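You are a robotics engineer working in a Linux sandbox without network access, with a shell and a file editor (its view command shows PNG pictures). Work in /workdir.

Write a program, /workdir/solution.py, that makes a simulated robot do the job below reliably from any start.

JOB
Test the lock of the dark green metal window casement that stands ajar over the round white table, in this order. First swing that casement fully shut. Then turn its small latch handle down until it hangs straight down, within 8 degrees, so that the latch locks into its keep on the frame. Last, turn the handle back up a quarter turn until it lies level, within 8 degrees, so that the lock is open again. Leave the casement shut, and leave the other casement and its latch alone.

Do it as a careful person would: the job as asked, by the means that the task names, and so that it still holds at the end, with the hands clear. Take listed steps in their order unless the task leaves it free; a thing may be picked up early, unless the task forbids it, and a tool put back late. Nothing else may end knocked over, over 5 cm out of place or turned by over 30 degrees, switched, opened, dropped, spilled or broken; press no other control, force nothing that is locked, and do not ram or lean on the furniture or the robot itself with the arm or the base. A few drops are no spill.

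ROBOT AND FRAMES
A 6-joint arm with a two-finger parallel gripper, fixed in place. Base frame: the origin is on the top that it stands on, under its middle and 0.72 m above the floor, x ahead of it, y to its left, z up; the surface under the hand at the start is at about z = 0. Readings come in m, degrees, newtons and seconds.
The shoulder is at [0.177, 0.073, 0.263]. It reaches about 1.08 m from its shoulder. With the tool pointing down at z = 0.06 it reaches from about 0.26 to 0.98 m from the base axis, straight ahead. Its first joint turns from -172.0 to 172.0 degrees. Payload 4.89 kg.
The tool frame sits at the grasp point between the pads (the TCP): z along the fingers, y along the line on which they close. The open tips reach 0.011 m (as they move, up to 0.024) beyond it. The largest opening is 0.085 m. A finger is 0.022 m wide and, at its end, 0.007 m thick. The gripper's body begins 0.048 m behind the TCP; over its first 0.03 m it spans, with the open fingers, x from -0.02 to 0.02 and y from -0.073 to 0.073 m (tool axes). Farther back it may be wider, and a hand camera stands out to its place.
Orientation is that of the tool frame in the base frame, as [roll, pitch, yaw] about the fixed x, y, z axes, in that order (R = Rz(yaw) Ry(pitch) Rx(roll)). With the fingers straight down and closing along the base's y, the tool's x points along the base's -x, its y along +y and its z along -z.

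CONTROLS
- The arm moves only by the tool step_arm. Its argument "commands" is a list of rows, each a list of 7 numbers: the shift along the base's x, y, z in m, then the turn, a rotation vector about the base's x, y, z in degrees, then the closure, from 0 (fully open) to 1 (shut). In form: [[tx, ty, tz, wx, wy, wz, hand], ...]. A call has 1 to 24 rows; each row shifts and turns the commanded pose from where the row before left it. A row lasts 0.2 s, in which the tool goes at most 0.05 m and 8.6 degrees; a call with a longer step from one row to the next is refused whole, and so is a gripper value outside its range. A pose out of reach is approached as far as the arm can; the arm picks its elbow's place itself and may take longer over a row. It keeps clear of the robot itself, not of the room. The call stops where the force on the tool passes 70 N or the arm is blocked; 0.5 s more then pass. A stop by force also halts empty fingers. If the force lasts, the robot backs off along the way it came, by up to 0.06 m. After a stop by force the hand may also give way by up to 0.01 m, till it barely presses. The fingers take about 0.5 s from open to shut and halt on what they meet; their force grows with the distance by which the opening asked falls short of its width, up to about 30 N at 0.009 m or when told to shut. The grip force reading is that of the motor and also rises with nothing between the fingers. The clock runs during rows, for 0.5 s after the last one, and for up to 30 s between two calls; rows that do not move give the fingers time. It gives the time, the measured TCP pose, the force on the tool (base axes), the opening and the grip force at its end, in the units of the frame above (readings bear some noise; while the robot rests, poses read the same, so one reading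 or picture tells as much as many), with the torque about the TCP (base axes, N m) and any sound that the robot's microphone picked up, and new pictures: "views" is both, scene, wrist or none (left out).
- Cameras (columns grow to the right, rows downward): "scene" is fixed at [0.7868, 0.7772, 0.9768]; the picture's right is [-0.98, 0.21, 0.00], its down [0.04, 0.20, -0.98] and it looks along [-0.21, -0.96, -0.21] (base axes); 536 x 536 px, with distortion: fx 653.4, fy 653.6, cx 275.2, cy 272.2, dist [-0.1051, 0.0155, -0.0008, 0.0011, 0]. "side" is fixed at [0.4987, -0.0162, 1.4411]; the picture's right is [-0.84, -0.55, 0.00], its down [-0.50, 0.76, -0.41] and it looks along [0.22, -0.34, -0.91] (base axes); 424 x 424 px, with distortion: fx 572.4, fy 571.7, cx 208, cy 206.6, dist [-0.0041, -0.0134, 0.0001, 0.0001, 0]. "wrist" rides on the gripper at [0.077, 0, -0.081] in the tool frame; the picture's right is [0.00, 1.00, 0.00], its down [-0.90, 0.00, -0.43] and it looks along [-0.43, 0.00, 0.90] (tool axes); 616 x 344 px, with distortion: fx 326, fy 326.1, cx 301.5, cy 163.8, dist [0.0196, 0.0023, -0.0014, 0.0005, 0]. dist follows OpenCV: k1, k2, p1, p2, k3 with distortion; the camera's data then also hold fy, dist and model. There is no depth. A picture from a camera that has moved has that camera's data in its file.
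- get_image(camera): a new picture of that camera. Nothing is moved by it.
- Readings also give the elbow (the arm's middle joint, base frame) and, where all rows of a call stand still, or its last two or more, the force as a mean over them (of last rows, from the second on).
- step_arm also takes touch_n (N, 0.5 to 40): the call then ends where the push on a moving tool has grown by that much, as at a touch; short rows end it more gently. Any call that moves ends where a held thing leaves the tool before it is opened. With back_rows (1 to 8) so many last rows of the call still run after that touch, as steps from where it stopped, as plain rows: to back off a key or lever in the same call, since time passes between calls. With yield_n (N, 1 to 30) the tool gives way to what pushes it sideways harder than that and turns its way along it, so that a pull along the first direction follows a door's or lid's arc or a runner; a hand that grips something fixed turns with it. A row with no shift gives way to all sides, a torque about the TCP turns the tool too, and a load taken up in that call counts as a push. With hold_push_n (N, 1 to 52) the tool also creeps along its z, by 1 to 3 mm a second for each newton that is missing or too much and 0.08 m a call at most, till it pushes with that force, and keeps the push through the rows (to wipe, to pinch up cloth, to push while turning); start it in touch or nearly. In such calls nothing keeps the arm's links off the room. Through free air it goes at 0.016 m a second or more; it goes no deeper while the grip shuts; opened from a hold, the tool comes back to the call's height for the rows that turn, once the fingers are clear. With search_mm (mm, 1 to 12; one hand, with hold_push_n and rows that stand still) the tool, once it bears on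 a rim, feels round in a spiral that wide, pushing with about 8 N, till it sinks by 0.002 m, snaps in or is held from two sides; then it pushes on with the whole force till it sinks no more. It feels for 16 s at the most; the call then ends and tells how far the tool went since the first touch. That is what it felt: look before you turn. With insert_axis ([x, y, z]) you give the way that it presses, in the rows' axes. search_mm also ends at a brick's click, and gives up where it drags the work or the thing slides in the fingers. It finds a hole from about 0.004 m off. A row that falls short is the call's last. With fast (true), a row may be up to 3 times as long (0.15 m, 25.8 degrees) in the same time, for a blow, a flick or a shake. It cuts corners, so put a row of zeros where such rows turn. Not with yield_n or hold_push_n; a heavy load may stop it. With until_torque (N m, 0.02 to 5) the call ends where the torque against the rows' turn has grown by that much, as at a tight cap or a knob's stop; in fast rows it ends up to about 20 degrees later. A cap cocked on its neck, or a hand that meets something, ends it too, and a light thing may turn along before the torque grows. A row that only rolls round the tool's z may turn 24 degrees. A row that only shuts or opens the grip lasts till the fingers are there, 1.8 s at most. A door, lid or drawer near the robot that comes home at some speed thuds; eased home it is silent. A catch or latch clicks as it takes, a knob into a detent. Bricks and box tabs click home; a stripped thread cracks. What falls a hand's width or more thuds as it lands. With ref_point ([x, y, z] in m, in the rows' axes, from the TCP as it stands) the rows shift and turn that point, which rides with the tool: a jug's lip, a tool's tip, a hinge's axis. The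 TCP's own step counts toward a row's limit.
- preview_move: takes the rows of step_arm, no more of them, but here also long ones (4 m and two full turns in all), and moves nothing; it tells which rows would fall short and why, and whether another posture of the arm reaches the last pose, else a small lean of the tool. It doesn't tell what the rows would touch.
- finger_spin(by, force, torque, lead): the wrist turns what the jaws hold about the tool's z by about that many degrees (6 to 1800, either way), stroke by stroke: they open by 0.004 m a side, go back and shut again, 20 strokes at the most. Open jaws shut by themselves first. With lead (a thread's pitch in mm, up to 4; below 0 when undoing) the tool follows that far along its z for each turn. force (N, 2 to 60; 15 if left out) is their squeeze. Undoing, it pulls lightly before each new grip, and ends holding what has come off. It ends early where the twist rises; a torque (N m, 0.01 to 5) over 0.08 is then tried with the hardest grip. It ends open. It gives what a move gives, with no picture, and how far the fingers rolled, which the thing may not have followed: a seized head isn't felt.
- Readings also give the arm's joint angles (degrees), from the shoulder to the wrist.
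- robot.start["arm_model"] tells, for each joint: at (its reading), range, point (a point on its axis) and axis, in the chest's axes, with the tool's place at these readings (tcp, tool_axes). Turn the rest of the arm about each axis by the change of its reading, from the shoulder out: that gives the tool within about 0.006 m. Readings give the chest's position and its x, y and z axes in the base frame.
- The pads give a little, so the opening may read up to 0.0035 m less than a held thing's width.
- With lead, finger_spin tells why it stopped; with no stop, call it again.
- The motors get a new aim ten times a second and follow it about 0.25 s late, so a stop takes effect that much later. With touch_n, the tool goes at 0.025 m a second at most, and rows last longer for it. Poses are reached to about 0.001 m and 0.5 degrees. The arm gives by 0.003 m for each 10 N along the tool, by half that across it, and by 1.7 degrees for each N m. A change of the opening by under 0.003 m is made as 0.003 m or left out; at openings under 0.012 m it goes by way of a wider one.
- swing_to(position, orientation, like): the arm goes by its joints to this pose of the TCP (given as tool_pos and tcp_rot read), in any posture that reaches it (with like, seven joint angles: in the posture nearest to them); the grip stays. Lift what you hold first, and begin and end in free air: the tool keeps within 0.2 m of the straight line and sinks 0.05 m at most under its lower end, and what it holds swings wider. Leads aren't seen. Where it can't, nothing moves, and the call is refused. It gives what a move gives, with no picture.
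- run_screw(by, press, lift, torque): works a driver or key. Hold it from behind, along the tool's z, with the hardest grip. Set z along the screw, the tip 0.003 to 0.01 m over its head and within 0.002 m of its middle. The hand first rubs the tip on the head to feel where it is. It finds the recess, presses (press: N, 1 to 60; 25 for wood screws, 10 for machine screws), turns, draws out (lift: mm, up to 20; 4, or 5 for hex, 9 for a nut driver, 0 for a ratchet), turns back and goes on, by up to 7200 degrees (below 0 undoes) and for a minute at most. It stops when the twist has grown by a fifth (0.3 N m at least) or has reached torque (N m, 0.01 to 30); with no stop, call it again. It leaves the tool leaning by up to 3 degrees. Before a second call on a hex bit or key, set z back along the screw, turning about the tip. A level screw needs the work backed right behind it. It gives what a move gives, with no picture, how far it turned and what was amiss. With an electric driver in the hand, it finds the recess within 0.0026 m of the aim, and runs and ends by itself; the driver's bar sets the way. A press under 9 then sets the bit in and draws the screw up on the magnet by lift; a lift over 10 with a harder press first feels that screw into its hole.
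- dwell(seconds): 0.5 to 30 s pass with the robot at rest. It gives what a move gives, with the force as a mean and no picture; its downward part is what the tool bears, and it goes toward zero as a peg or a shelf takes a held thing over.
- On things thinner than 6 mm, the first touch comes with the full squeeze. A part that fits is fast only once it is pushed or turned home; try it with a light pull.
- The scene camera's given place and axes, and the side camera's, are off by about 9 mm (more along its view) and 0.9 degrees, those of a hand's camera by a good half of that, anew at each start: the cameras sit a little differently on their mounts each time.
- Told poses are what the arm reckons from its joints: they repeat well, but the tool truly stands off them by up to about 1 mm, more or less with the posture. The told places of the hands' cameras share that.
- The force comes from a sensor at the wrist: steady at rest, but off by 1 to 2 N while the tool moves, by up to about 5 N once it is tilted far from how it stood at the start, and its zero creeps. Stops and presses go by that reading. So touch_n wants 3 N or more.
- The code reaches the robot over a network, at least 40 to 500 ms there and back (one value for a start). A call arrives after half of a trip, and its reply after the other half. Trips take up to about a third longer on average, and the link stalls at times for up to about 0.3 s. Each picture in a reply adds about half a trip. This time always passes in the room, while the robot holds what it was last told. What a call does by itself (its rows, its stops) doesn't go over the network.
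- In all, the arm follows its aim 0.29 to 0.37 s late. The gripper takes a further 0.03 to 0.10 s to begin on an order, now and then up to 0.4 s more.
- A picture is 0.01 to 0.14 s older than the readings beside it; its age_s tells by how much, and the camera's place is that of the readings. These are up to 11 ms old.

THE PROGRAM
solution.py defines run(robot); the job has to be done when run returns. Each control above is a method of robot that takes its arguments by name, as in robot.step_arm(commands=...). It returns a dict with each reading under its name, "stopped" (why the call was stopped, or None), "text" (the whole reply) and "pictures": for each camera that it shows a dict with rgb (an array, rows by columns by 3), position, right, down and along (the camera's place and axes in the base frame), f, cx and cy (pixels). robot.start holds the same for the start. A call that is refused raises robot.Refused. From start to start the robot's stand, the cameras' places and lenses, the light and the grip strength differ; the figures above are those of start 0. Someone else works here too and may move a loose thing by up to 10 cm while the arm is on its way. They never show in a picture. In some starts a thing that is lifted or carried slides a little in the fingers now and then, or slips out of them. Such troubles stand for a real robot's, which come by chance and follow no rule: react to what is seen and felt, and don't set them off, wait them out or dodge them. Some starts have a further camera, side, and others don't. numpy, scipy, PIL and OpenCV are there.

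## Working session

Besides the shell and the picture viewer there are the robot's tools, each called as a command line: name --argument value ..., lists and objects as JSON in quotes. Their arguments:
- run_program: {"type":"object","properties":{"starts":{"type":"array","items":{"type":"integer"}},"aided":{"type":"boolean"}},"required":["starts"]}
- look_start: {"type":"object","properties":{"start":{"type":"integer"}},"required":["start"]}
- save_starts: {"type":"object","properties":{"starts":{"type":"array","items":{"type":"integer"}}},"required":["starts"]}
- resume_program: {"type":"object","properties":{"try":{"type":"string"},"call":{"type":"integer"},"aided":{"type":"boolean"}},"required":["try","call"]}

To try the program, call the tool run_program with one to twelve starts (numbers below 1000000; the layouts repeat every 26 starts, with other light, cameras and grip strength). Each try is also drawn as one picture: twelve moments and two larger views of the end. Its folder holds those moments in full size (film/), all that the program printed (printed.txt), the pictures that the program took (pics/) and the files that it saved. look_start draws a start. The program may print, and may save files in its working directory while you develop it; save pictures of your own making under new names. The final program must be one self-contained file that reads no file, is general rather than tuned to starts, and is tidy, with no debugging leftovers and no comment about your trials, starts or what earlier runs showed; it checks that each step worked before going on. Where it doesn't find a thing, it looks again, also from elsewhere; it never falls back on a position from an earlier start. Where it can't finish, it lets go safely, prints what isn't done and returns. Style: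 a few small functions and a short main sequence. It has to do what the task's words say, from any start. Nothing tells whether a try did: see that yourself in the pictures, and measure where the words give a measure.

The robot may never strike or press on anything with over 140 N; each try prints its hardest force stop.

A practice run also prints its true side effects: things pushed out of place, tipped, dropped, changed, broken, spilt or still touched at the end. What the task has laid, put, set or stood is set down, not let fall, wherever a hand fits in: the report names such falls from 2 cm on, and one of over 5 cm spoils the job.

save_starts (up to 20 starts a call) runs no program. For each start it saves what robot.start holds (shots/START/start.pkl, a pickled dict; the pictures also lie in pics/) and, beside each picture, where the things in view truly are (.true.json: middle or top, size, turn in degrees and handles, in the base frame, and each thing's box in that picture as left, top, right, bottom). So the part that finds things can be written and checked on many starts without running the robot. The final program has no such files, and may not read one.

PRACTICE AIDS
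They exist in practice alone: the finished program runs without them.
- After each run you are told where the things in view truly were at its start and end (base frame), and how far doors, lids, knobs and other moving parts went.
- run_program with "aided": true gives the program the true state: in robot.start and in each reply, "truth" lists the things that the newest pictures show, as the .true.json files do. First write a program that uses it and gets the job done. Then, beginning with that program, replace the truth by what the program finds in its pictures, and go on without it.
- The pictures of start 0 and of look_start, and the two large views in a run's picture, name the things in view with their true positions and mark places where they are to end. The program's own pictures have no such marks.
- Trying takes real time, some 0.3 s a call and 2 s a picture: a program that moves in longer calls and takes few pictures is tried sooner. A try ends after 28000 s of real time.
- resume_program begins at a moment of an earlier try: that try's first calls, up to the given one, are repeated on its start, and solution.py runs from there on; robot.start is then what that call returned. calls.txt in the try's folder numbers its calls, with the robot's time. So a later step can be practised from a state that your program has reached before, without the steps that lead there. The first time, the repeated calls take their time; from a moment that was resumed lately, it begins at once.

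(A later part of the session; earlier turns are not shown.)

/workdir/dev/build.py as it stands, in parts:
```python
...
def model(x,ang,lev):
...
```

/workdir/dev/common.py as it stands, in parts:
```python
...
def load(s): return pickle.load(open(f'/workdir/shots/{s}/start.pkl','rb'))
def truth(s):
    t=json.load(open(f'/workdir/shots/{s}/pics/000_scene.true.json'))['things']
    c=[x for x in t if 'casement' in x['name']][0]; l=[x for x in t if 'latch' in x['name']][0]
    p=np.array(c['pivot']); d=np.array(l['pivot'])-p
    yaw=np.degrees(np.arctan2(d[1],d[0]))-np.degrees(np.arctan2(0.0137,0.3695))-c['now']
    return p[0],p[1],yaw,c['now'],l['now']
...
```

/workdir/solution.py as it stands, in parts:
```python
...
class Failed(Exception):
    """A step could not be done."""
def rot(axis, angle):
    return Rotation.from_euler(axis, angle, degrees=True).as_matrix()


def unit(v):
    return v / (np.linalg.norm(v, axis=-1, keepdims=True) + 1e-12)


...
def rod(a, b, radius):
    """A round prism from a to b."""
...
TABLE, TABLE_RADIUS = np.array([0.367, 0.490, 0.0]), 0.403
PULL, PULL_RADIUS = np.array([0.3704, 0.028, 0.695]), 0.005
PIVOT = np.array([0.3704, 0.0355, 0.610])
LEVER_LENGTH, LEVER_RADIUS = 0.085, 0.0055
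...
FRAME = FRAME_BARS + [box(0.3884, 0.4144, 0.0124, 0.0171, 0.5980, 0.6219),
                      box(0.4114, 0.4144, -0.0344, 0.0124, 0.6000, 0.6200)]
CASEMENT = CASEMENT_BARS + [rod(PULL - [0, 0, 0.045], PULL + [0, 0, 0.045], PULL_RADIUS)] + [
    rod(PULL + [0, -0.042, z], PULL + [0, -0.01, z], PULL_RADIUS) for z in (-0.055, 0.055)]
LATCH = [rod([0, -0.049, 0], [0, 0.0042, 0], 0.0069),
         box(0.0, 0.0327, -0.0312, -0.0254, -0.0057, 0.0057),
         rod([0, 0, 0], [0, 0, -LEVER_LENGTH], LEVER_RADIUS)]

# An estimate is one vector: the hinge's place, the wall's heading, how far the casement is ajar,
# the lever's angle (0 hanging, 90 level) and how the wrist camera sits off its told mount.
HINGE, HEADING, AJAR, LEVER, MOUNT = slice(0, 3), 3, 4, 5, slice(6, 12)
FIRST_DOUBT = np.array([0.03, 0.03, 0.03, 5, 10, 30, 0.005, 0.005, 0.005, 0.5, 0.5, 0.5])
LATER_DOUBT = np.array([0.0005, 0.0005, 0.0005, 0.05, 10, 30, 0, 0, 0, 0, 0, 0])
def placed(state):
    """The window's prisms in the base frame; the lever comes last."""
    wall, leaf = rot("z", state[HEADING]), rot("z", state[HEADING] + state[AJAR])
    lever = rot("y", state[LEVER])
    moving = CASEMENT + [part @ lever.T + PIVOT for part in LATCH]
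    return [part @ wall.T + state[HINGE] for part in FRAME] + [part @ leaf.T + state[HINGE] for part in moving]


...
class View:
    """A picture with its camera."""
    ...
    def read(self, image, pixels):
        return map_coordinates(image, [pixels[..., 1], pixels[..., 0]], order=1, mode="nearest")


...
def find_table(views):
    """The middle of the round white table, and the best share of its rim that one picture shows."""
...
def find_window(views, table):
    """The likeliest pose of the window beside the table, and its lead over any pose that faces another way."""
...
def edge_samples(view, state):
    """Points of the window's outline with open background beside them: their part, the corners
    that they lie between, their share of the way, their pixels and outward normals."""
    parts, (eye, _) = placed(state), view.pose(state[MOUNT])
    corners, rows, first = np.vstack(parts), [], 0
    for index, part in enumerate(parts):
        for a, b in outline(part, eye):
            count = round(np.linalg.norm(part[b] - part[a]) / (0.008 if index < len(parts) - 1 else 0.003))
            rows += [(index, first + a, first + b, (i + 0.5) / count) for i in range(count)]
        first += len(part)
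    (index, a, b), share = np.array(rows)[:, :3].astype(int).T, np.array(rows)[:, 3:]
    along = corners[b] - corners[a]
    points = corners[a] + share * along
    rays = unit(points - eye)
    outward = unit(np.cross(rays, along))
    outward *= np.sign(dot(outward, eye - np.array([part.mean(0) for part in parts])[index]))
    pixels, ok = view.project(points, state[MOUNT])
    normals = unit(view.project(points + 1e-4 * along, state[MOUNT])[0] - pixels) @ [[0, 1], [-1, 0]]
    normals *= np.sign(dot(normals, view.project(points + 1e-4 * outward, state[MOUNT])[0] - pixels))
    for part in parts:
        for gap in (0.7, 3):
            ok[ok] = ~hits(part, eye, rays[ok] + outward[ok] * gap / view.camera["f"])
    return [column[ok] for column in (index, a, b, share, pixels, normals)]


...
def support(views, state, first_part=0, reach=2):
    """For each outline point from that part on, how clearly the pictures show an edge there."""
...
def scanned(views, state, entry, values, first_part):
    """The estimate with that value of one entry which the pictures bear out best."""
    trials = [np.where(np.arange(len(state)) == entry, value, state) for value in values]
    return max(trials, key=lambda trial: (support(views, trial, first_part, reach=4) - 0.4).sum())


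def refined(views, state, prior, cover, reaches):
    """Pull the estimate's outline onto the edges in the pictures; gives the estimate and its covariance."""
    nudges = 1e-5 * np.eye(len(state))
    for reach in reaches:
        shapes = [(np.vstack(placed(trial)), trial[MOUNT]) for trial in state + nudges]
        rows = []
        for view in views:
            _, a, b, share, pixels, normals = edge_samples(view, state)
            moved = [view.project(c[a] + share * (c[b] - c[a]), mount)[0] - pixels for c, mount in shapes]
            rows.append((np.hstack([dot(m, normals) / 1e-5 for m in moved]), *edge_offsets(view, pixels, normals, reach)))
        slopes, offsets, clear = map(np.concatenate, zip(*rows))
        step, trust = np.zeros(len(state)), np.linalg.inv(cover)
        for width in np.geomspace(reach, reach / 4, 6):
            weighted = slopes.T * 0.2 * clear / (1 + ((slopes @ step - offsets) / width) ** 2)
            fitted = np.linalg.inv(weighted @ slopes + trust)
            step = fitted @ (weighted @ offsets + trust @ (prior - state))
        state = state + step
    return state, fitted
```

```bash
cd /workdir; cp solution.py dev/vision_only.py; cat >> solution.py <<'E'


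# ---------------------------------------------------------------- the arm

FULL_GAP = 0.085
TUCKED = np.array([-10, 0, 45, 35, 90])     # the middle joints, with the hand drawn in and pointing down
LEVELLED = np.array([0, 0, 90, 180, 110, 90])   # the joints after the first, with the hand pointing sideways


def difference(start, end):
    """The shift and the rotation vector from one pose, a position and a matrix, to another."""
    return np.r_[end[0] - start[0], Rotation.from_matrix(end[1] @ start[1].T).as_rotvec(degrees=True)]


def size(step):
    return np.linalg.norm(step.reshape(2, 3), axis=1)


class Arm:
    """The robot with its last readings."""

    def __init__(self, robot):
        self.robot, self.reply, self.closure = robot, robot.start, 0.0
        self.model, self.chest = robot.start["arm_model"], np.array(robot.start["chest position"])

    def pose(self):
        return np.array(self.reply["tool_pos"]), rot("xyz", self.reply["tcp_rot"])

    def joints(self):
        return np.array(self.reply["joint angles"])

    def chain(self, joints):
        """The tool's pose at these joint angles, and a point on each joint's axis with its direction."""
        turn, shift, points, axes = np.eye(3), self.chest, [], []
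        for point, axis, change in zip(self.model["point"], self.model["axis"], joints - self.model["at"]):
            points.append(turn @ point + shift)
            axes.append(turn @ axis)
            turn = Rotation.from_rotvec(axes[-1] * change, degrees=True).as_matrix() @ turn
            shift = points[-1] - turn @ point
        return (turn @ self.model["tcp"] + shift, turn @ np.transpose(self.model["tool_axes"])), points, axes

    def solve(self, pose, joints):
        """The joint angles near the given ones that reach a pose."""
        for _ in range(200):
            now, points, axes = self.chain(joints)
            error = difference(now, pose)
            if (size(error) < [1e-4, 0.01]).all():
                return joints
            slopes = np.hstack([np.radians(np.cross(axes, now[0] - points)), axes]).T
            change = np.linalg.lstsq(slopes, error, rcond=None)[0]
            joints = np.clip(joints + change * min(1, 8 / abs(change).max()), *np.transpose(self.model["range"]))
        raise Failed("the arm does not reach the place")

    def follow(self, poses, **options):
        """Move straight from pose to pose; tells whether something stopped the tool."""
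        rows = []
        for start, end in zip([self.pose(), *poses], poses):
            step = difference(start, end)
            count = int((size(step) / [0.045, 8]).max()) + 1
            rows += [[*(step / count).tolist(), self.closure]] * count
        for first in range(0, len(rows), 24):
            self.reply = self.robot.step_arm(commands=rows[first:first + 24], **options)
            if self.reply["stopped"]:
                return True
        return False

    def swing(self, *postures):
        """Move through free air, turning the joints evenly from posture to posture."""
        poses = [self.chain(joints)[0] for start, end in zip([self.joints(), *postures], postures)
                 for joints in np.linspace(start, end, int(abs(end - start).max() / 5) + 2)[1:]]
        if self.follow(poses):
            raise Failed(f"the arm was held up ({self.reply['stopped']})")

    def go(self, pose):
        for _ in range(3):
            self.swing(self.solve(pose, self.joints()))
            if (size(difference(self.pose(), pose)) < [0.004, 2]).all():
                return
        raise Failed("the arm fell short of the place")

    def back_off(self, distance):
        position, turn = self.pose()
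        self.follow([(position - distance * turn[:, 2], turn)])

    def set_gap(self, gap):
        self.closure = 1 - gap / FULL_GAP
        self.reply = self.robot.step_arm(commands=[[0, 0, 0, 0, 0, 0, self.closure]])

    def look(self, pose=None):
        if pose is not None:
            self.go(pose)
        return View(self.robot.get_image(camera="wrist"), "wrist")


# ---------------------------------------------------------------- looking

FACING = np.array([[1, 0, 0], [0, 0, -1], [0, 1, 0]])   # the tool's axes when it points square at the window
CAMERA_PLACE, CAMERA_TILT = np.array([0.077, 0, -0.081]), 25.5

# Places for the wrist camera, each with its pan, dip and roll.
FAR_SPOTS = [((0.05, 0.48, 0.65), 30, 0, 0), ((0.22, 0.47, 0.74), 15, 15, -30), ((0.16, 0.41, 0.69), 25, 10, 60)]
CLEAR_SPOT = ((0.22, 0.40, 0.63), 18, 0, 0)
NEAR_SPOTS = [[((0.33, 0.23, 0.68), 8, 20, -30), ((0.43, 0.23, 0.57), 2, 0, 0), ((0.28, 0.23, 0.53), 20, -15, 30)],
              [((0.30, 0.24, 0.66), 15, 15, 60), ((0.44, 0.25, 0.64), 4, 10, 0), ((0.34, 0.23, 0.52), 5, -20, 0)]]


def viewpoint(eye, pan, dip, roll):
    """The tool's pose that puts the wrist camera there."""
    turn = rot("ZX", [pan, dip]) @ FACING @ rot("ZY", [roll, CAMERA_TILT])
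    return eye - turn @ CAMERA_PLACE, turn


def at_window(state, pose, ajar=0):
    """A pose in the window's frame, swung about the hinge by that angle, in the base frame."""
    turn = rot("z", state[HEADING] + ajar)
    return state[HINGE] + turn @ pose[0], turn @ pose[1]


def bearing(vector):
    return np.degrees(np.arctan2(vector[1], vector[0]))


def locate_table(arm, views):
    """The table's middle; while the pictures show little of it, the hand looks round from where it is."""
    for roll in (0, -70, 70, -140, 140, None):
        table, share = find_table(views)
        if share > (0.35 if roll is not None else 0.25):
            return table
        if roll is not None:
            arm.swing(np.r_[arm.joints()[0], TUCKED, roll])
            views.append(arm.look())
    raise Failed("the table was not found")


def locate_window(arm, views, table):
    """The window's estimate and its covariance, from the free air over the table's near side."""
    eye = table - 0.25 * unit(table) + [0, 0, 0.65]
    state, _ = find_window(views, table)
    pan = bearing(placed(state)[-1].mean(0) - eye) + 90
    joints = arm.solve(viewpoint(eye, pan, 0, 0), np.r_[bearing(table), LEVELLED])
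    arm.swing(np.r_[arm.joints()[0], TUCKED, arm.joints()[-1]], np.r_[joints[0] + 10, TUCKED, joints[-1] / 2], joints)
    for aside, rise in ((0, 0), (25, 0.08), (-25, -0.08)):
        views.append(arm.look(viewpoint(eye + [0, 0, rise], pan + aside, 0, 0)))
        state, lead = find_window(views, table)
        if lead > 0.3:
            far = [arm.look(at_window(state, viewpoint(np.add(place, [0, 0, rise]), *angles))) for place, *angles in FAR_SPOTS]
            state, cover = refined(far, state, np.diag(FIRST_DOUBT ** 2), (14, 14, 8, 4, 2))
            if support(far, state).mean() > 0.6:
                return state, cover
            views += far
    raise Failed("the window was not found")


def inspected(arm, state, cover):
    """The estimate and its covariance, brought up to date by a close look at the casement and its latch."""
    arm.set_gap(FULL_GAP)
    views = [arm.look(at_window(state, viewpoint(*CLEAR_SPOT)))]
    state = scanned(views, state, AJAR, np.arange(0, 41), len(FRAME))
    for spots in NEAR_SPOTS:
        views += [arm.look(at_window(state, viewpoint(*spot), state[AJAR])) for spot in spots]
        guess = scanned(views, state, LEVER, np.arange(0, 91, 3), LEVER_PART)
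        fit, fitted = refined(views, guess, cover + np.diag(LATER_DOUBT ** 2), (8, 4, 2, 2))
        lever = support(views, fit, LEVER_PART)
        if support(views, fit).mean() > 0.6 and lever.sum() > max(20, 0.5 * len(lever)):
            return fit, fitted
    raise Failed("the latch could not be made out")


# ---------------------------------------------------------------- the job

HANGING, LEVEL = 0, 90
AJAR_LEEWAY, LEVER_LEEWAY = 0.3, 4
FINGERTIP = 0.024       # how far the shut fingers reach beyond the tool's point
LEVER_HOLD = 0.057      # how far from its pivot the lever is held


def pushing(state, ajar, back=0.0):
    """The tool's pose with the shut fingertips on the casement's pull, the casement being at that angle."""
    turn = FACING @ rot("y", 15)
    return at_window(state, (PULL - (PULL_RADIUS + FINGERTIP + back) * turn[:, 2], turn), ajar)


def holding(state, lever, back=0.0):
    """The tool's pose with a finger on either side of the lever at that angle, leaning towards the robot."""
    turn = rot("y", np.clip(lever, HANGING, LEVEL)) @ FACING @ rot("ZXY", [90, 12, 10])
    point = PIVOT + rot("y", lever) @ [0, 0, -LEVER_HOLD]
    return at_window(state, (point - (0.005 + back) * turn[:, 2], turn), state[AJAR])


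def sweep(arm, pose_at, start, near, beyond):
    """Carry a part along its arc, slowly from near its stop on, until the stop is felt."""
    if not arm.follow([pose_at(angle) for angle in np.linspace(start, near, 21)], touch_n=12):
        arm.follow([pose_at(angle) for angle in np.linspace(near, beyond, 21)], touch_n=7)


def push_casement(arm, state):
    start = max(state[AJAR], 0) + 4
    arm.set_gap(0)
    arm.go(pushing(state, start, back=0.03))
    sweep(arm, lambda ajar: pushing(state, ajar), start, 2, -2)
    arm.back_off(0.07)


def turn_lever(arm, state, goal):
    """Turn the lever between loosely closed fingers, which leave it free to keep to its own arc."""
    start, way = state[LEVER], 1 if goal == LEVEL else -1
    arm.set_gap(0.043)
    arm.go(holding(state, start, back=0.07))
    if not arm.follow([holding(state, start)], touch_n=7):
        arm.set_gap(2 * LEVER_RADIUS + 0.006)
        sweep(arm, lambda lever: holding(state, lever), start, goal - 3 * way, goal + 10 * way)
        arm.set_gap(0.043)
    arm.back_off(0.07)


def bring_about(arm, state, cover, goal=None):
    """Work and look again until the casement is seen shut, with the lever at its goal if there is one."""
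    for _ in range(4):
        if state[AJAR] > AJAR_LEEWAY or goal is None:
            push_casement(arm, state)
        else:
            turn_lever(arm, state, goal)
        state, cover = inspected(arm, state, cover)
        if state[AJAR] <= AJAR_LEEWAY and (goal is None or abs(state[LEVER] - goal) <= LEVER_LEEWAY):
            return state, cover
    raise Failed(f"the casement stays {state[AJAR]:.1f} degrees ajar with its lever at {state[LEVER]:.0f} degrees")


def let_go(arm):
    """Free the fingers and draw back from the window, if the hand is pointing at it."""
    try:
        arm.set_gap(max(0.043, arm.reply["finger_gap"]))
        arm.back_off(0.08)
    except arm.robot.Refused as refusal:
        print(f"The hand could not be drawn back: {refusal}")


def run(robot):
    arm = Arm(robot)
    steps = [("shut the casement", None), ("lock the latch", HANGING), ("unlock the latch", LEVEL)]
    try:
        views = [View(robot.start, name) for name in robot.start["pictures"]]
        state, cover = locate_window(arm, views, locate_table(arm, views))
        while steps:
            state, cover = bring_about(arm, state, cover, steps[0][1])
            print(f"Done: {steps.pop(0)[0]} (ajar {state[AJAR]:.1f} degrees, lever {state[LEVER]:.1f} degrees).")
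        arm.go(at_window(state, viewpoint(*CLEAR_SPOT)))
    except (Failed, robot.Refused) as trouble:
        let_go(arm)
        print(f"Stopped: {trouble}. Not done: {', '.join(name for name, _ in steps) or 'withdraw the hand'}.")
E
python3 - <<'E'
import re
p='/workdir/solution.py'; s=open(p).read()
s=s.replace('''def refined(views, state, prior, cover, reaches):
    """Pull the estimate's outline onto the edges in the pictures; gives the estimate and its covariance."""
    nudges = 1e-5 * np.eye(len(state))
''','''def refined(views, prior, cover, reaches):
    """Pull an estimate's outline onto the edges in the pictures; gives the new estimate and its covariance."""
    state, nudges = prior, 1e-5 * np.eye(len(prior))
''')
s=s.replace('''         rod([0, 0, 0], [0, 0, -LEVER_LENGTH], LEVER_RADIUS)]
''','''         rod([0, 0, 0], [0, 0, -LEVER_LENGTH], LEVER_RADIUS)]
LEVER_PART = len(FRAME + CASEMENT + LATCH) - 1
''')
s=s.replace("(0.008 if index < len(parts) - 1 else 0.003)","(0.003 if index == LEVER_PART else 0.008)")
open(p,'w').write(s)
E
cat > dev/kin.py <<'E'
"""offline kinematic check with a fake robot and perfect vision"""
import sys,os; sys.path.insert(0,'/workdir')
import solution as S
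from solution import *
from common import load,truth
np.set_printoptions(precision=3,suppress=True,linewidth=220)
class Fake:
    class Refused(Exception): pass
    def __init__(s,n):
        s.start=load(n); s.t=truth(n); s.a=Arm(s); s.q=s.a.joints(); s.p=s.a.pose(); s.log=[]; s.ajar=s.t[3]; s.lever=60.; s.tag='transit'; s.rows=0
    def step_arm(s,commands,**kw):
        assert len(commands)<=24
        for r in commands:
            r=np.array(r); assert np.linalg.norm(r[:3])<=.05 and np.linalg.norm(r[3:6])<=8.6 and 0<=r[6]<=1
            s.p=(s.p[0]+r[:3],Rotation.from_rotvec(r[3:6],degrees=True).as_matrix()@s.p[1]); s.rows+=1
            try: s.q=s.a.solve(s.p,s.q)
            except Failed: print('   short',s.tag,s.q)
            s.log.append((s.tag,s.q.copy(),s.p,s.ajar,bool(kw)))
        return dict(stopped=None,tool_pos=s.p[0],tcp_rot=Rotation.from_matrix(s.p[1]).as_euler('xyz',degrees=True),finger_gap=.085*(1-r[6]),**{'joint angles':s.q})
    def get_image(s,camera): return s.start
    def state(s): return np.r_[s.t[0],s.t[1],0,s.t[2],s.ajar,s.lever,np.zeros(6)]
def clearance(f,q,p,ajar):
    R=rot('z',f.t[2]); o=np.array([f.t[0],f.t[1],0]); _,pts,_=f.a.chain(q); pts=np.array(pts)
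    sph=[(p[0]+p[1]@v,r) for v,r in (([0,.045,0],.015),([0,-.045,0],.015),([0,.05,-.06],.025),([0,-.05,-.06],.025),([.077,0,-.081],.03),([0,0,-.15],.045))]
    for a,b in zip(pts[2:],pts[3:]): sph+=[(a+(b-a)*k,.06) for k in np.linspace(0,1,6)]
    best=9
    for c,r in sph:
        u,n,z=R.T@(c-o); d=np.hypot(max(-.06-u,0),max(n-.03,0))
        x,y,_=rot('z',-ajar)@[u,n,0]; d2=np.hypot(max(-x,x-.38,0),max(y-.042,0))
        best=min(best,min(d,d2)-r)
    return best
def sim(n,err=(0,0,0,0),shares=(),verbose=False):
    f=Fake(n); sh=list(shares); calls=[0]
    S.find_table=lambda v:(rot('z',f.t[2])@TABLE+[f.t[0]+err[2],f.t[1]+err[3],0],sh.pop(0) if sh else .5)
    def fw(v,t):
        st=f.state(); calls[0]+=1
        if calls[0]==1: st[3]+=err[0]; st[4]+=err[1]; st[:3]=t-rot('z',st[3])@TABLE
        else: f.tag='far'
        return st,1
    S.find_window=fw; S.refined=lambda *a:(f.state(),np.eye(12)); S.scanned=lambda *a:f.state(); S.support=lambda *a:np.ones(100)
    def pc(a,st): f.tag='push'; push_casement(a,st); f.ajar=0; f.tag='near'
    def tl(a,st,g): f.tag='turn%d'%g; turn_lever(a,st,g); f.lever=g; f.tag='near'
    S.push_casement=pc; S.turn_lever=tl; S.print=lambda *a:None if a[0].startswith('Done') else print(*a)
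    S.run(f); out={}
    for tag in dict.fromkeys(l[0] for l in f.log):
        L=[l for l in f.log if l[0]==tag]; Q=np.array([l[1] for l in L]); c=min(clearance(f,*l[1:4]) for l in L if not l[4])
        out[tag]=c
        if verbose: print(' ',tag,len(L),'min',Q.min(0).round(),'max',Q.max(0).round(),'clear %.3f'%c)
    Q=np.array([l[1] for l in f.log]); print(n,err,'rows',f.rows,'transit clear %.3f (start %.3f)'%(out['transit'],clearance(f,*f.log[0][1:4])),'j6max %.0f j7max %.0f j2min %.0f'%(Q[:,5].max(),Q[:,6].max(),Q[:,1].min()),flush=True)
if __name__=='__main__':
    for n in (0,1,2): sim(n,verbose=True)
E
cd dev; time python3 kin.py
```

```text
  transit 62 min [-58. -11.   0.  18.  24.  90. -58.] max [  2.   6.   0. 120. 199. 116.  90.] clear 0.108
  far 34 min [ -6. -21.   0.  80. 132. 118.  90.] max [ -0.  11.   0. 127. 226. 137. 136.] clear 0.160
  push 55 min [-21.  11.   0.  47. 178. 125.  90.] max [ -4.  41.   0. 107. 226. 151. 136.] clear -0.025
  near 155 min [-29.   6.   0.  54. 141. 105.  89.] max [ -9.  51.   0. 108. 249. 151. 162.] clear 0.039
  turn0 62 min [-29.  29.   0.  51. 189. 105. 104.] max [-16.  54.   0.  96. 249. 151. 165.] clear -0.015
  turn90 61 min [-29.  25.   0.  54. 163. 105. 104.] max [-16.  52.   0.  96. 249. 150. 165.] clear -0.015
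0 (0, 0, 0, 0) rows 429 transit clear 0.108 (start 0.108) j6max 151 j7max 165 j2min -21
  transit 47 min [ 39. -10.   0.   9.  20.  90.  39.] max [ 50.  12.   0. 118. 200. 120.  90.] clear 0.241
  far 35 min [ 38. -18.   0.  78. 133. 118.  90.] max [ 44.  13.   0. 126. 225. 136. 137.] clear 0.160
  push 55 min [ 24.  13.   0.  41. 176. 125.  90.] max [ 40.  45.   0. 105. 225. 151. 137.] clear -0.025
  near 156 min [ 17.   8.   0.  49. 140. 105.  89.] max [ 35.  54.   0. 105. 247. 151. 162.] clear 0.038
  turn0 61 min [ 17.  31.   0.  45. 187. 105. 104.] max [ 29.  57.   0.  92. 247. 150. 165.] clear -0.015
  turn90 61 min [ 17.  28.   0.  48. 162. 105. 104.] max [ 29.  55.   0.  92. 247. 150. 165.] clear -0.015
1 (0, 0, 0, 0) rows 415 transit clear 0.241 (start 0.310) j6max 151 j7max 165 j2min -18
  transit 57 min [-37. -10.   0.  21.  25.  90. -37.] max [ 44.   4.   0. 119. 200. 115.  90.] clear 0.151
  far 33 min [ 27. -21.   0.  80. 137. 106.  90.] max [ 38.  12.   0. 127. 224. 129. 140.] clear 0.158
  push 55 min [ 20.  12.   0.  37. 174. 120.  90.] max [ 33.  47.   0. 106. 224. 147. 140.] clear -0.025
  near 152 min [ 12.   7.   0.  47. 141. 101.  87.] max [ 29.  55.   0. 106. 246. 147. 164.] clear 0.041
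  turn0 61 min [ 12.  32.   0.  41. 186. 101. 106.] max [ 25.  59.   0.  89. 246. 147. 167.] clear -0.015
  turn90 61 min [ 12.  30.   0.  45. 164. 101. 106.] max [ 25.  57.   0.  89. 246. 146. 167.] clear -0.015
2 (0, 0, 0, 0) rows 419 transit clear 0.151 (start 0.151) j6max 147 j7max 167 j2min -21
real	0m2.083s
user	0m2.103s
sys	0m0.096s
```

```bash
cd /workdir/dev; cat > s3.py <<'E'
from kin import *
for n in (0,1,2):
    f=Fake(n); f.ajar=0; st=f.state(); seed=np.r_[f.t[2]-15,30,0,70,190,130,100]
    print(n)
    for sp in [CLEAR_SPOT]+sum(NEAR_SPOTS,[])+[((0.43,0.23,0.57),7,0,0),((0.43,0.23,0.57),7,0,-15),((0.43,0.23,0.57),7,0,15)]:
        p=at_window(st,viewpoint(*sp)); q=f.a.solve(p,seed)
        cam=dict(f.start['pictures']['wrist']); R=p[1]@rot('y',-25.5); cam.update(position=p[0]+p[1]@CAMERA_PLACE,right=R[:,1],down=-R[:,0],along=R[:,2])
        v=View({'pictures':{'wrist':cam}},'wrist'); cnt=[]
        for lev in (0,20,40,60,75,90):
            s2=st.copy(); s2[LEVER]=lev; cnt.append(int((edge_samples(v,s2)[0]==LEVER_PART).sum()))
        print('  ',sp,q.round(),'tcp',viewpoint(*sp)[0],cnt)
    for lev in (-10,0,30,60,90,100):
        print('  hold',lev,f.a.solve(holding(st,lev),seed).round(),f.a.solve(holding(st,lev,.07),seed).round())
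E
python3 s3.py
```

```text
0
   ((0.22, 0.4, 0.63), 18, 0, 0) [ -9.   6.   0. 108. 203. 128.  90.] tcp [0.22  0.288 0.63 ] [0, 13, 35, 43, 45, 24]
   ((0.33, 0.23, 0.68), 8, 20, -30) [-24.  15.   0.  71. 141. 118.  89.] tcp [0.315 0.121 0.66 ] [0, 32, 47, 51, 53, 54]
   ((0.43, 0.23, 0.57), 2, 0, 0) [-17.  39.   0.  69. 198. 136.  90.] tcp [0.399 0.123 0.57 ] [31, 57, 29, 14, 9, 0]
   ((0.28, 0.23, 0.53), 20, -15, 30) [-29.  36.   0.  96. 249. 105. 104.] tcp [0.288 0.119 0.541] [0, 13, 36, 36, 18, 22]
   ((0.3, 0.24, 0.66), 15, 15, 60) [-18.  29.   0.  85. 214. 134. 144.] tcp [0.308 0.144 0.604] [0, 21, 41, 47, 49, 50]
   ((0.44, 0.25, 0.64), 4, 10, 0) [-16.  34.   0.  64. 175. 134. 103.] tcp [0.413 0.143 0.622] [23, 51, 28, 18, 14, 7]
   ((0.34, 0.23, 0.52), 5, -20, 0) [-21.  37.   0.  86. 235. 125.  68.] tcp [0.314 0.128 0.556] [0, 37, 44, 36, 18, 28]
   ((0.43, 0.23, 0.57), 7, 0, 0) [-18.  38.   0.  71. 199. 129.  90.] tcp [0.409 0.12  0.57 ] [31, 23, 8, 4, 2, 0]
   ((0.43, 0.23, 0.57), 7, 0, -15) [-18.  35.   0.  70. 187. 130.  82.] tcp [0.41  0.12  0.579] [22, 27, 9, 3, 0, 0]
   ((0.43, 0.23, 0.57), 7, 0, 15) [-18.  42.   0.  69. 210. 130.  98.] tcp [0.41  0.12  0.561] [31, 26, 15, 7, 6, 0]
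  hold -10 [-21.  54.   0.  51. 213. 146. 165.] [-16.  51.   0.  57. 219. 151. 162.]
  hold 0 [-21.  52.   0.  54. 214. 146. 165.] [-16.  50.   0.  60. 220. 150. 162.]
  hold 30 [-23.  41.   0.  69. 205. 142. 147.] [-17.  37.   0.  76. 208. 147. 146.]
  hold 60 [-23.  33.   0.  74. 189. 142. 128.] [-18.  29.   0.  80. 189. 147. 130.]
  hold 90 [-23.  30.   0.  70. 169. 145. 110.] [-17.  25.   0.  74. 165. 150. 114.]
  hold 100 [-23.  29.   0.  69. 167. 145. 110.] [-17.  25.   0.  73. 163. 150. 114.]
1
   ((0.22, 0.4, 0.63), 18, 0, 0) [ 35.   8.   0. 105. 203. 127.  90.] tcp [0.22  0.288 0.63 ] [0, 13, 35, 43, 45, 24]
   ((0.33, 0.23, 0.68), 8, 20, -30) [ 21.  17.   0.  68. 140. 118.  89.] tcp [0.315 0.121 0.66 ] [0, 32, 47, 51, 53, 54]
   ((0.43, 0.23, 0.57), 2, 0, 0) [ 28.  42.   0.  65. 196. 135.  90.] tcp [0.399 0.123 0.57 ] [31, 57, 29, 14, 9, 0]
   ((0.28, 0.23, 0.53), 20, -15, 30) [ 17.  38.   0.  92. 247. 105. 104.] tcp [0.288 0.119 0.541] [0, 13, 36, 36, 18, 22]
   ((0.3, 0.24, 0.66), 15, 15, 60) [ 27.  31.   0.  82. 213. 134. 144.] tcp [0.308 0.144 0.604] [0, 21, 41, 47, 49, 50]
   ((0.44, 0.25, 0.64), 4, 10, 0) [ 29.  36.   0.  60. 174. 134. 103.] tcp [0.413 0.143 0.622] [23, 51, 28, 18, 14, 7]
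   ((0.34, 0.23, 0.52), 5, -20, 0) [ 24.  39.   0.  83. 234. 125.  68.] tcp [0.314 0.128 0.556] [0, 37, 44, 36, 18, 28]
   ((0.43, 0.23, 0.57), 7, 0, 0) [ 27.  40.   0.  67. 197. 129.  90.] tcp [0.409 0.12  0.57 ] [31, 23, 8, 4, 2, 0]
   ((0.43, 0.23, 0.57), 7, 0, -15) [ 27.  38.   0.  66. 185. 130.  82.] tcp [0.41  0.12  0.579] [22, 27, 9, 3, 0, 0]
   ((0.43, 0.23, 0.57), 7, 0, 15) [ 27.  45.   0.  65. 208. 130.  98.] tcp [0.41  0.12  0.561] [31, 26, 15, 7, 6, 0]
  hold -10 [ 24.  57.   0.  45. 210. 146. 165.] [ 29.  54.   0.  52. 216. 150. 162.]
  hold 0 [ 24.  55.   0.  48. 211. 145. 165.] [ 29.  52.   0.  55. 218. 150. 162.]
  hold 30 [ 23.  43.   0.  65. 203. 142. 147.] [ 28.  40.   0.  72. 207. 147. 146.]
  hold 60 [ 22.  35.   0.  70. 187. 142. 128.] [ 27.  31.   0.  76. 188. 147. 130.]
  hold 90 [ 22.  32.   0.  66. 167. 145. 110.] [ 28.  28.   0.  70. 164. 150. 113.]
  hold 100 [ 22.  32.   0.  65. 166. 145. 110.] [ 28.  28.   0.  69. 162. 150. 113.]
2
   ((0.22, 0.4, 0.63), 18, 0, 0) [ 29.   7.   0. 106. 203. 120.  90.] tcp [0.22  0.288 0.63 ] [0, 13, 35, 43, 45, 24]
   ((0.33, 0.23, 0.68), 8, 20, -30) [ 17.  19.   0.  65. 141. 114.  87.] tcp [0.315 0.121 0.66 ] [0, 32, 47, 51, 53, 54]
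   ((0.43, 0.23, 0.57), 2, 0, 0) [ 24.  43.   0.  63. 196. 131.  90.] tcp [0.399 0.123 0.57 ] [31, 57, 29, 14, 9, 0]
   ((0.28, 0.23, 0.53), 20, -15, 30) [ 12.  40.   0.  89. 246. 101. 106.] tcp [0.288 0.119 0.541] [0, 13, 36, 36, 18, 22]
   ((0.3, 0.24, 0.66), 15, 15, 60) [ 23.  32.   0.  81. 212. 130. 145.] tcp [0.308 0.144 0.604] [0, 21, 41, 47, 49, 50]
   ((0.44, 0.25, 0.64), 4, 10, 0) [ 25.  38.   0.  58. 174. 130. 102.] tcp [0.413 0.143 0.622] [23, 51, 28, 18, 14, 7]
   ((0.34, 0.23, 0.52), 5, -20, 0) [ 19.  40.   0.  81. 232. 121.  70.] tcp [0.314 0.128 0.556] [0, 37, 44, 36, 18, 28]
   ((0.43, 0.23, 0.57), 7, 0, 0) [ 23.  42.   0.  65. 196. 125.  90.] tcp [0.409 0.12  0.57 ] [31, 23, 8, 4, 2, 0]
   ((0.43, 0.23, 0.57), 7, 0, -15) [ 23.  39.   0.  64. 185. 126.  81.] tcp [0.41  0.12  0.579] [22, 27, 9, 3, 0, 0]
   ((0.43, 0.23, 0.57), 7, 0, 15) [ 23.  46.   0.  63. 206. 126.  99.] tcp [0.41  0.12  0.561] [31, 26, 15, 7, 6, 0]
  hold -10 [ 20.  59.   0.  41. 207. 142. 167.] [ 25.  55.   0.  51. 214. 147. 164.]
  hold 0 [ 20.  57.   0.  45. 208. 142. 167.] [ 25.  53.   0.  54. 215. 146. 165.]
  hold 30 [ 19.  45.   0.  62. 201. 138. 148.] [ 23.  41.   0.  70. 205. 143. 147.]
  hold 60 [ 18.  37.   0.  67. 186. 138. 127.] [ 23.  32.   0.  74. 188. 143. 129.]
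  hold 90 [ 18.  34.   0.  62. 168. 142. 107.] [ 23.  30.   0.  68. 166. 146. 110.]
  hold 100 [ 18.  34.   0.  61. 166. 142. 107.] [ 23.  30.   0.  66. 164. 146. 110.]
```

```bash
cd /workdir; sed -i 's/rot("ZXY", \[90, 12, 10\])/rot("ZXY", [90, 16, 15])/; s/turn = FACING @ rot("y", 15)/turn = FACING @ rot("y", 22)/' solution.py; cd dev; sed -i 's/\[((0.43,0.23,0.57),7,0,0).*\]:$/[((0.45,0.23,0.57),-2,0,0),((0.46,0.23,0.57),-4,0,0),((0.46,0.24,0.58),-4,0,0),((0.47,0.25,0.62),-4,10,0)]:/' s3.py; python3 s3.py | sed -n '1p;9,18p;26,35p'
```

```text
0
   ((0.45, 0.23, 0.57), -2, 0, 0) [-15.  43.   0.  62. 195. 141.  90.] tcp [0.412 0.125 0.57 ] [58, 54, 27, 12, 8, 0]
   ((0.46, 0.23, 0.57), -4, 0, 0) [-15.  45.   0.  59. 194. 144.  90.] tcp [0.418 0.126 0.57 ] [58, 53, 25, 12, 8, 0]
   ((0.46, 0.24, 0.58), -4, 0, 0) [-14.  45.   0.  58. 193. 145.  90.] tcp [0.418 0.136 0.58 ] [59, 59, 33, 19, 13, 0]
   ((0.47, 0.25, 0.62), -4, 10, 0) [-13.  40.   0.  56. 171. 144. 107.] tcp [0.428 0.148 0.602] [60, 60, 37, 23, 15, 9]
  hold -10 [-22.  54.   0.  53. 221. 140. 162.] [-17.  51.   0.  61. 228. 144. 158.]
  hold 0 [-22.  52.   0.  56. 222. 139. 162.] [-17.  50.   0.  64. 230. 144. 159.]
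  hold 30 [-24.  39.   0.  74. 210. 134. 146.] [-19.  35.   0.  82. 215. 139. 145.]
  hold 60 [-25.  30.   0.  79. 191. 134. 129.] [-20.  24.   0.  86. 191. 139. 130.]
  hold 90 [-24.  26.   0.  73. 166. 138. 112.] [-19.  21.   0.  77. 162. 142. 115.]
  hold 100 [-24.  26.   0.  72. 164. 138. 112.] [-19.  21.   0.  76. 161. 142. 115.]
   ((0.34, 0.23, 0.52), 5, -20, 0) [ 24.  39.   0.  83. 234. 125.  68.] tcp [0.314 0.128 0.556] [0, 37, 44, 36, 18, 28]
   ((0.45, 0.23, 0.57), -2, 0, 0) [ 30.  46.   0.  58. 193. 141.  90.] tcp [0.412 0.125 0.57 ] [58, 54, 27, 12, 8, 0]
   ((0.46, 0.23, 0.57), -4, 0, 0) [ 30.  48.   0.  54. 192. 144.  90.] tcp [0.418 0.126 0.57 ] [58, 53, 25, 12, 8, 0]
   ((0.46, 0.24, 0.58), -4, 0, 0) [ 31.  47.   0.  53. 190. 144.  90.] tcp [0.418 0.136 0.58 ] [59, 59, 33, 19, 13, 0]
   ((0.47, 0.25, 0.62), -4, 10, 0) [ 32.  43.   0.  51. 169. 144. 107.] tcp [0.428 0.148 0.602] [60, 60, 37, 23, 15, 9]
  hold -10 [ 23.  57.   0.  47. 218. 139. 162.] [ 28.  54.   0.  56. 226. 144. 159.]
  hold 0 [ 23.  55.   0.  51. 219. 139. 162.] [ 27.  52.   0.  59. 227. 143. 159.]
  hold 30 [ 21.  42.   0.  70. 209. 134. 146.] [ 26.  37.   0.  78. 213. 139. 145.]
  hold 60 [ 20.  32.   0.  75. 189. 134. 129.] [ 25.  27.   0.  82. 190. 138. 130.]
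  hold 90 [ 21.  29.   0.  69. 164. 138. 112.] [ 26.  23.   0.  74. 161. 142. 115.]
```

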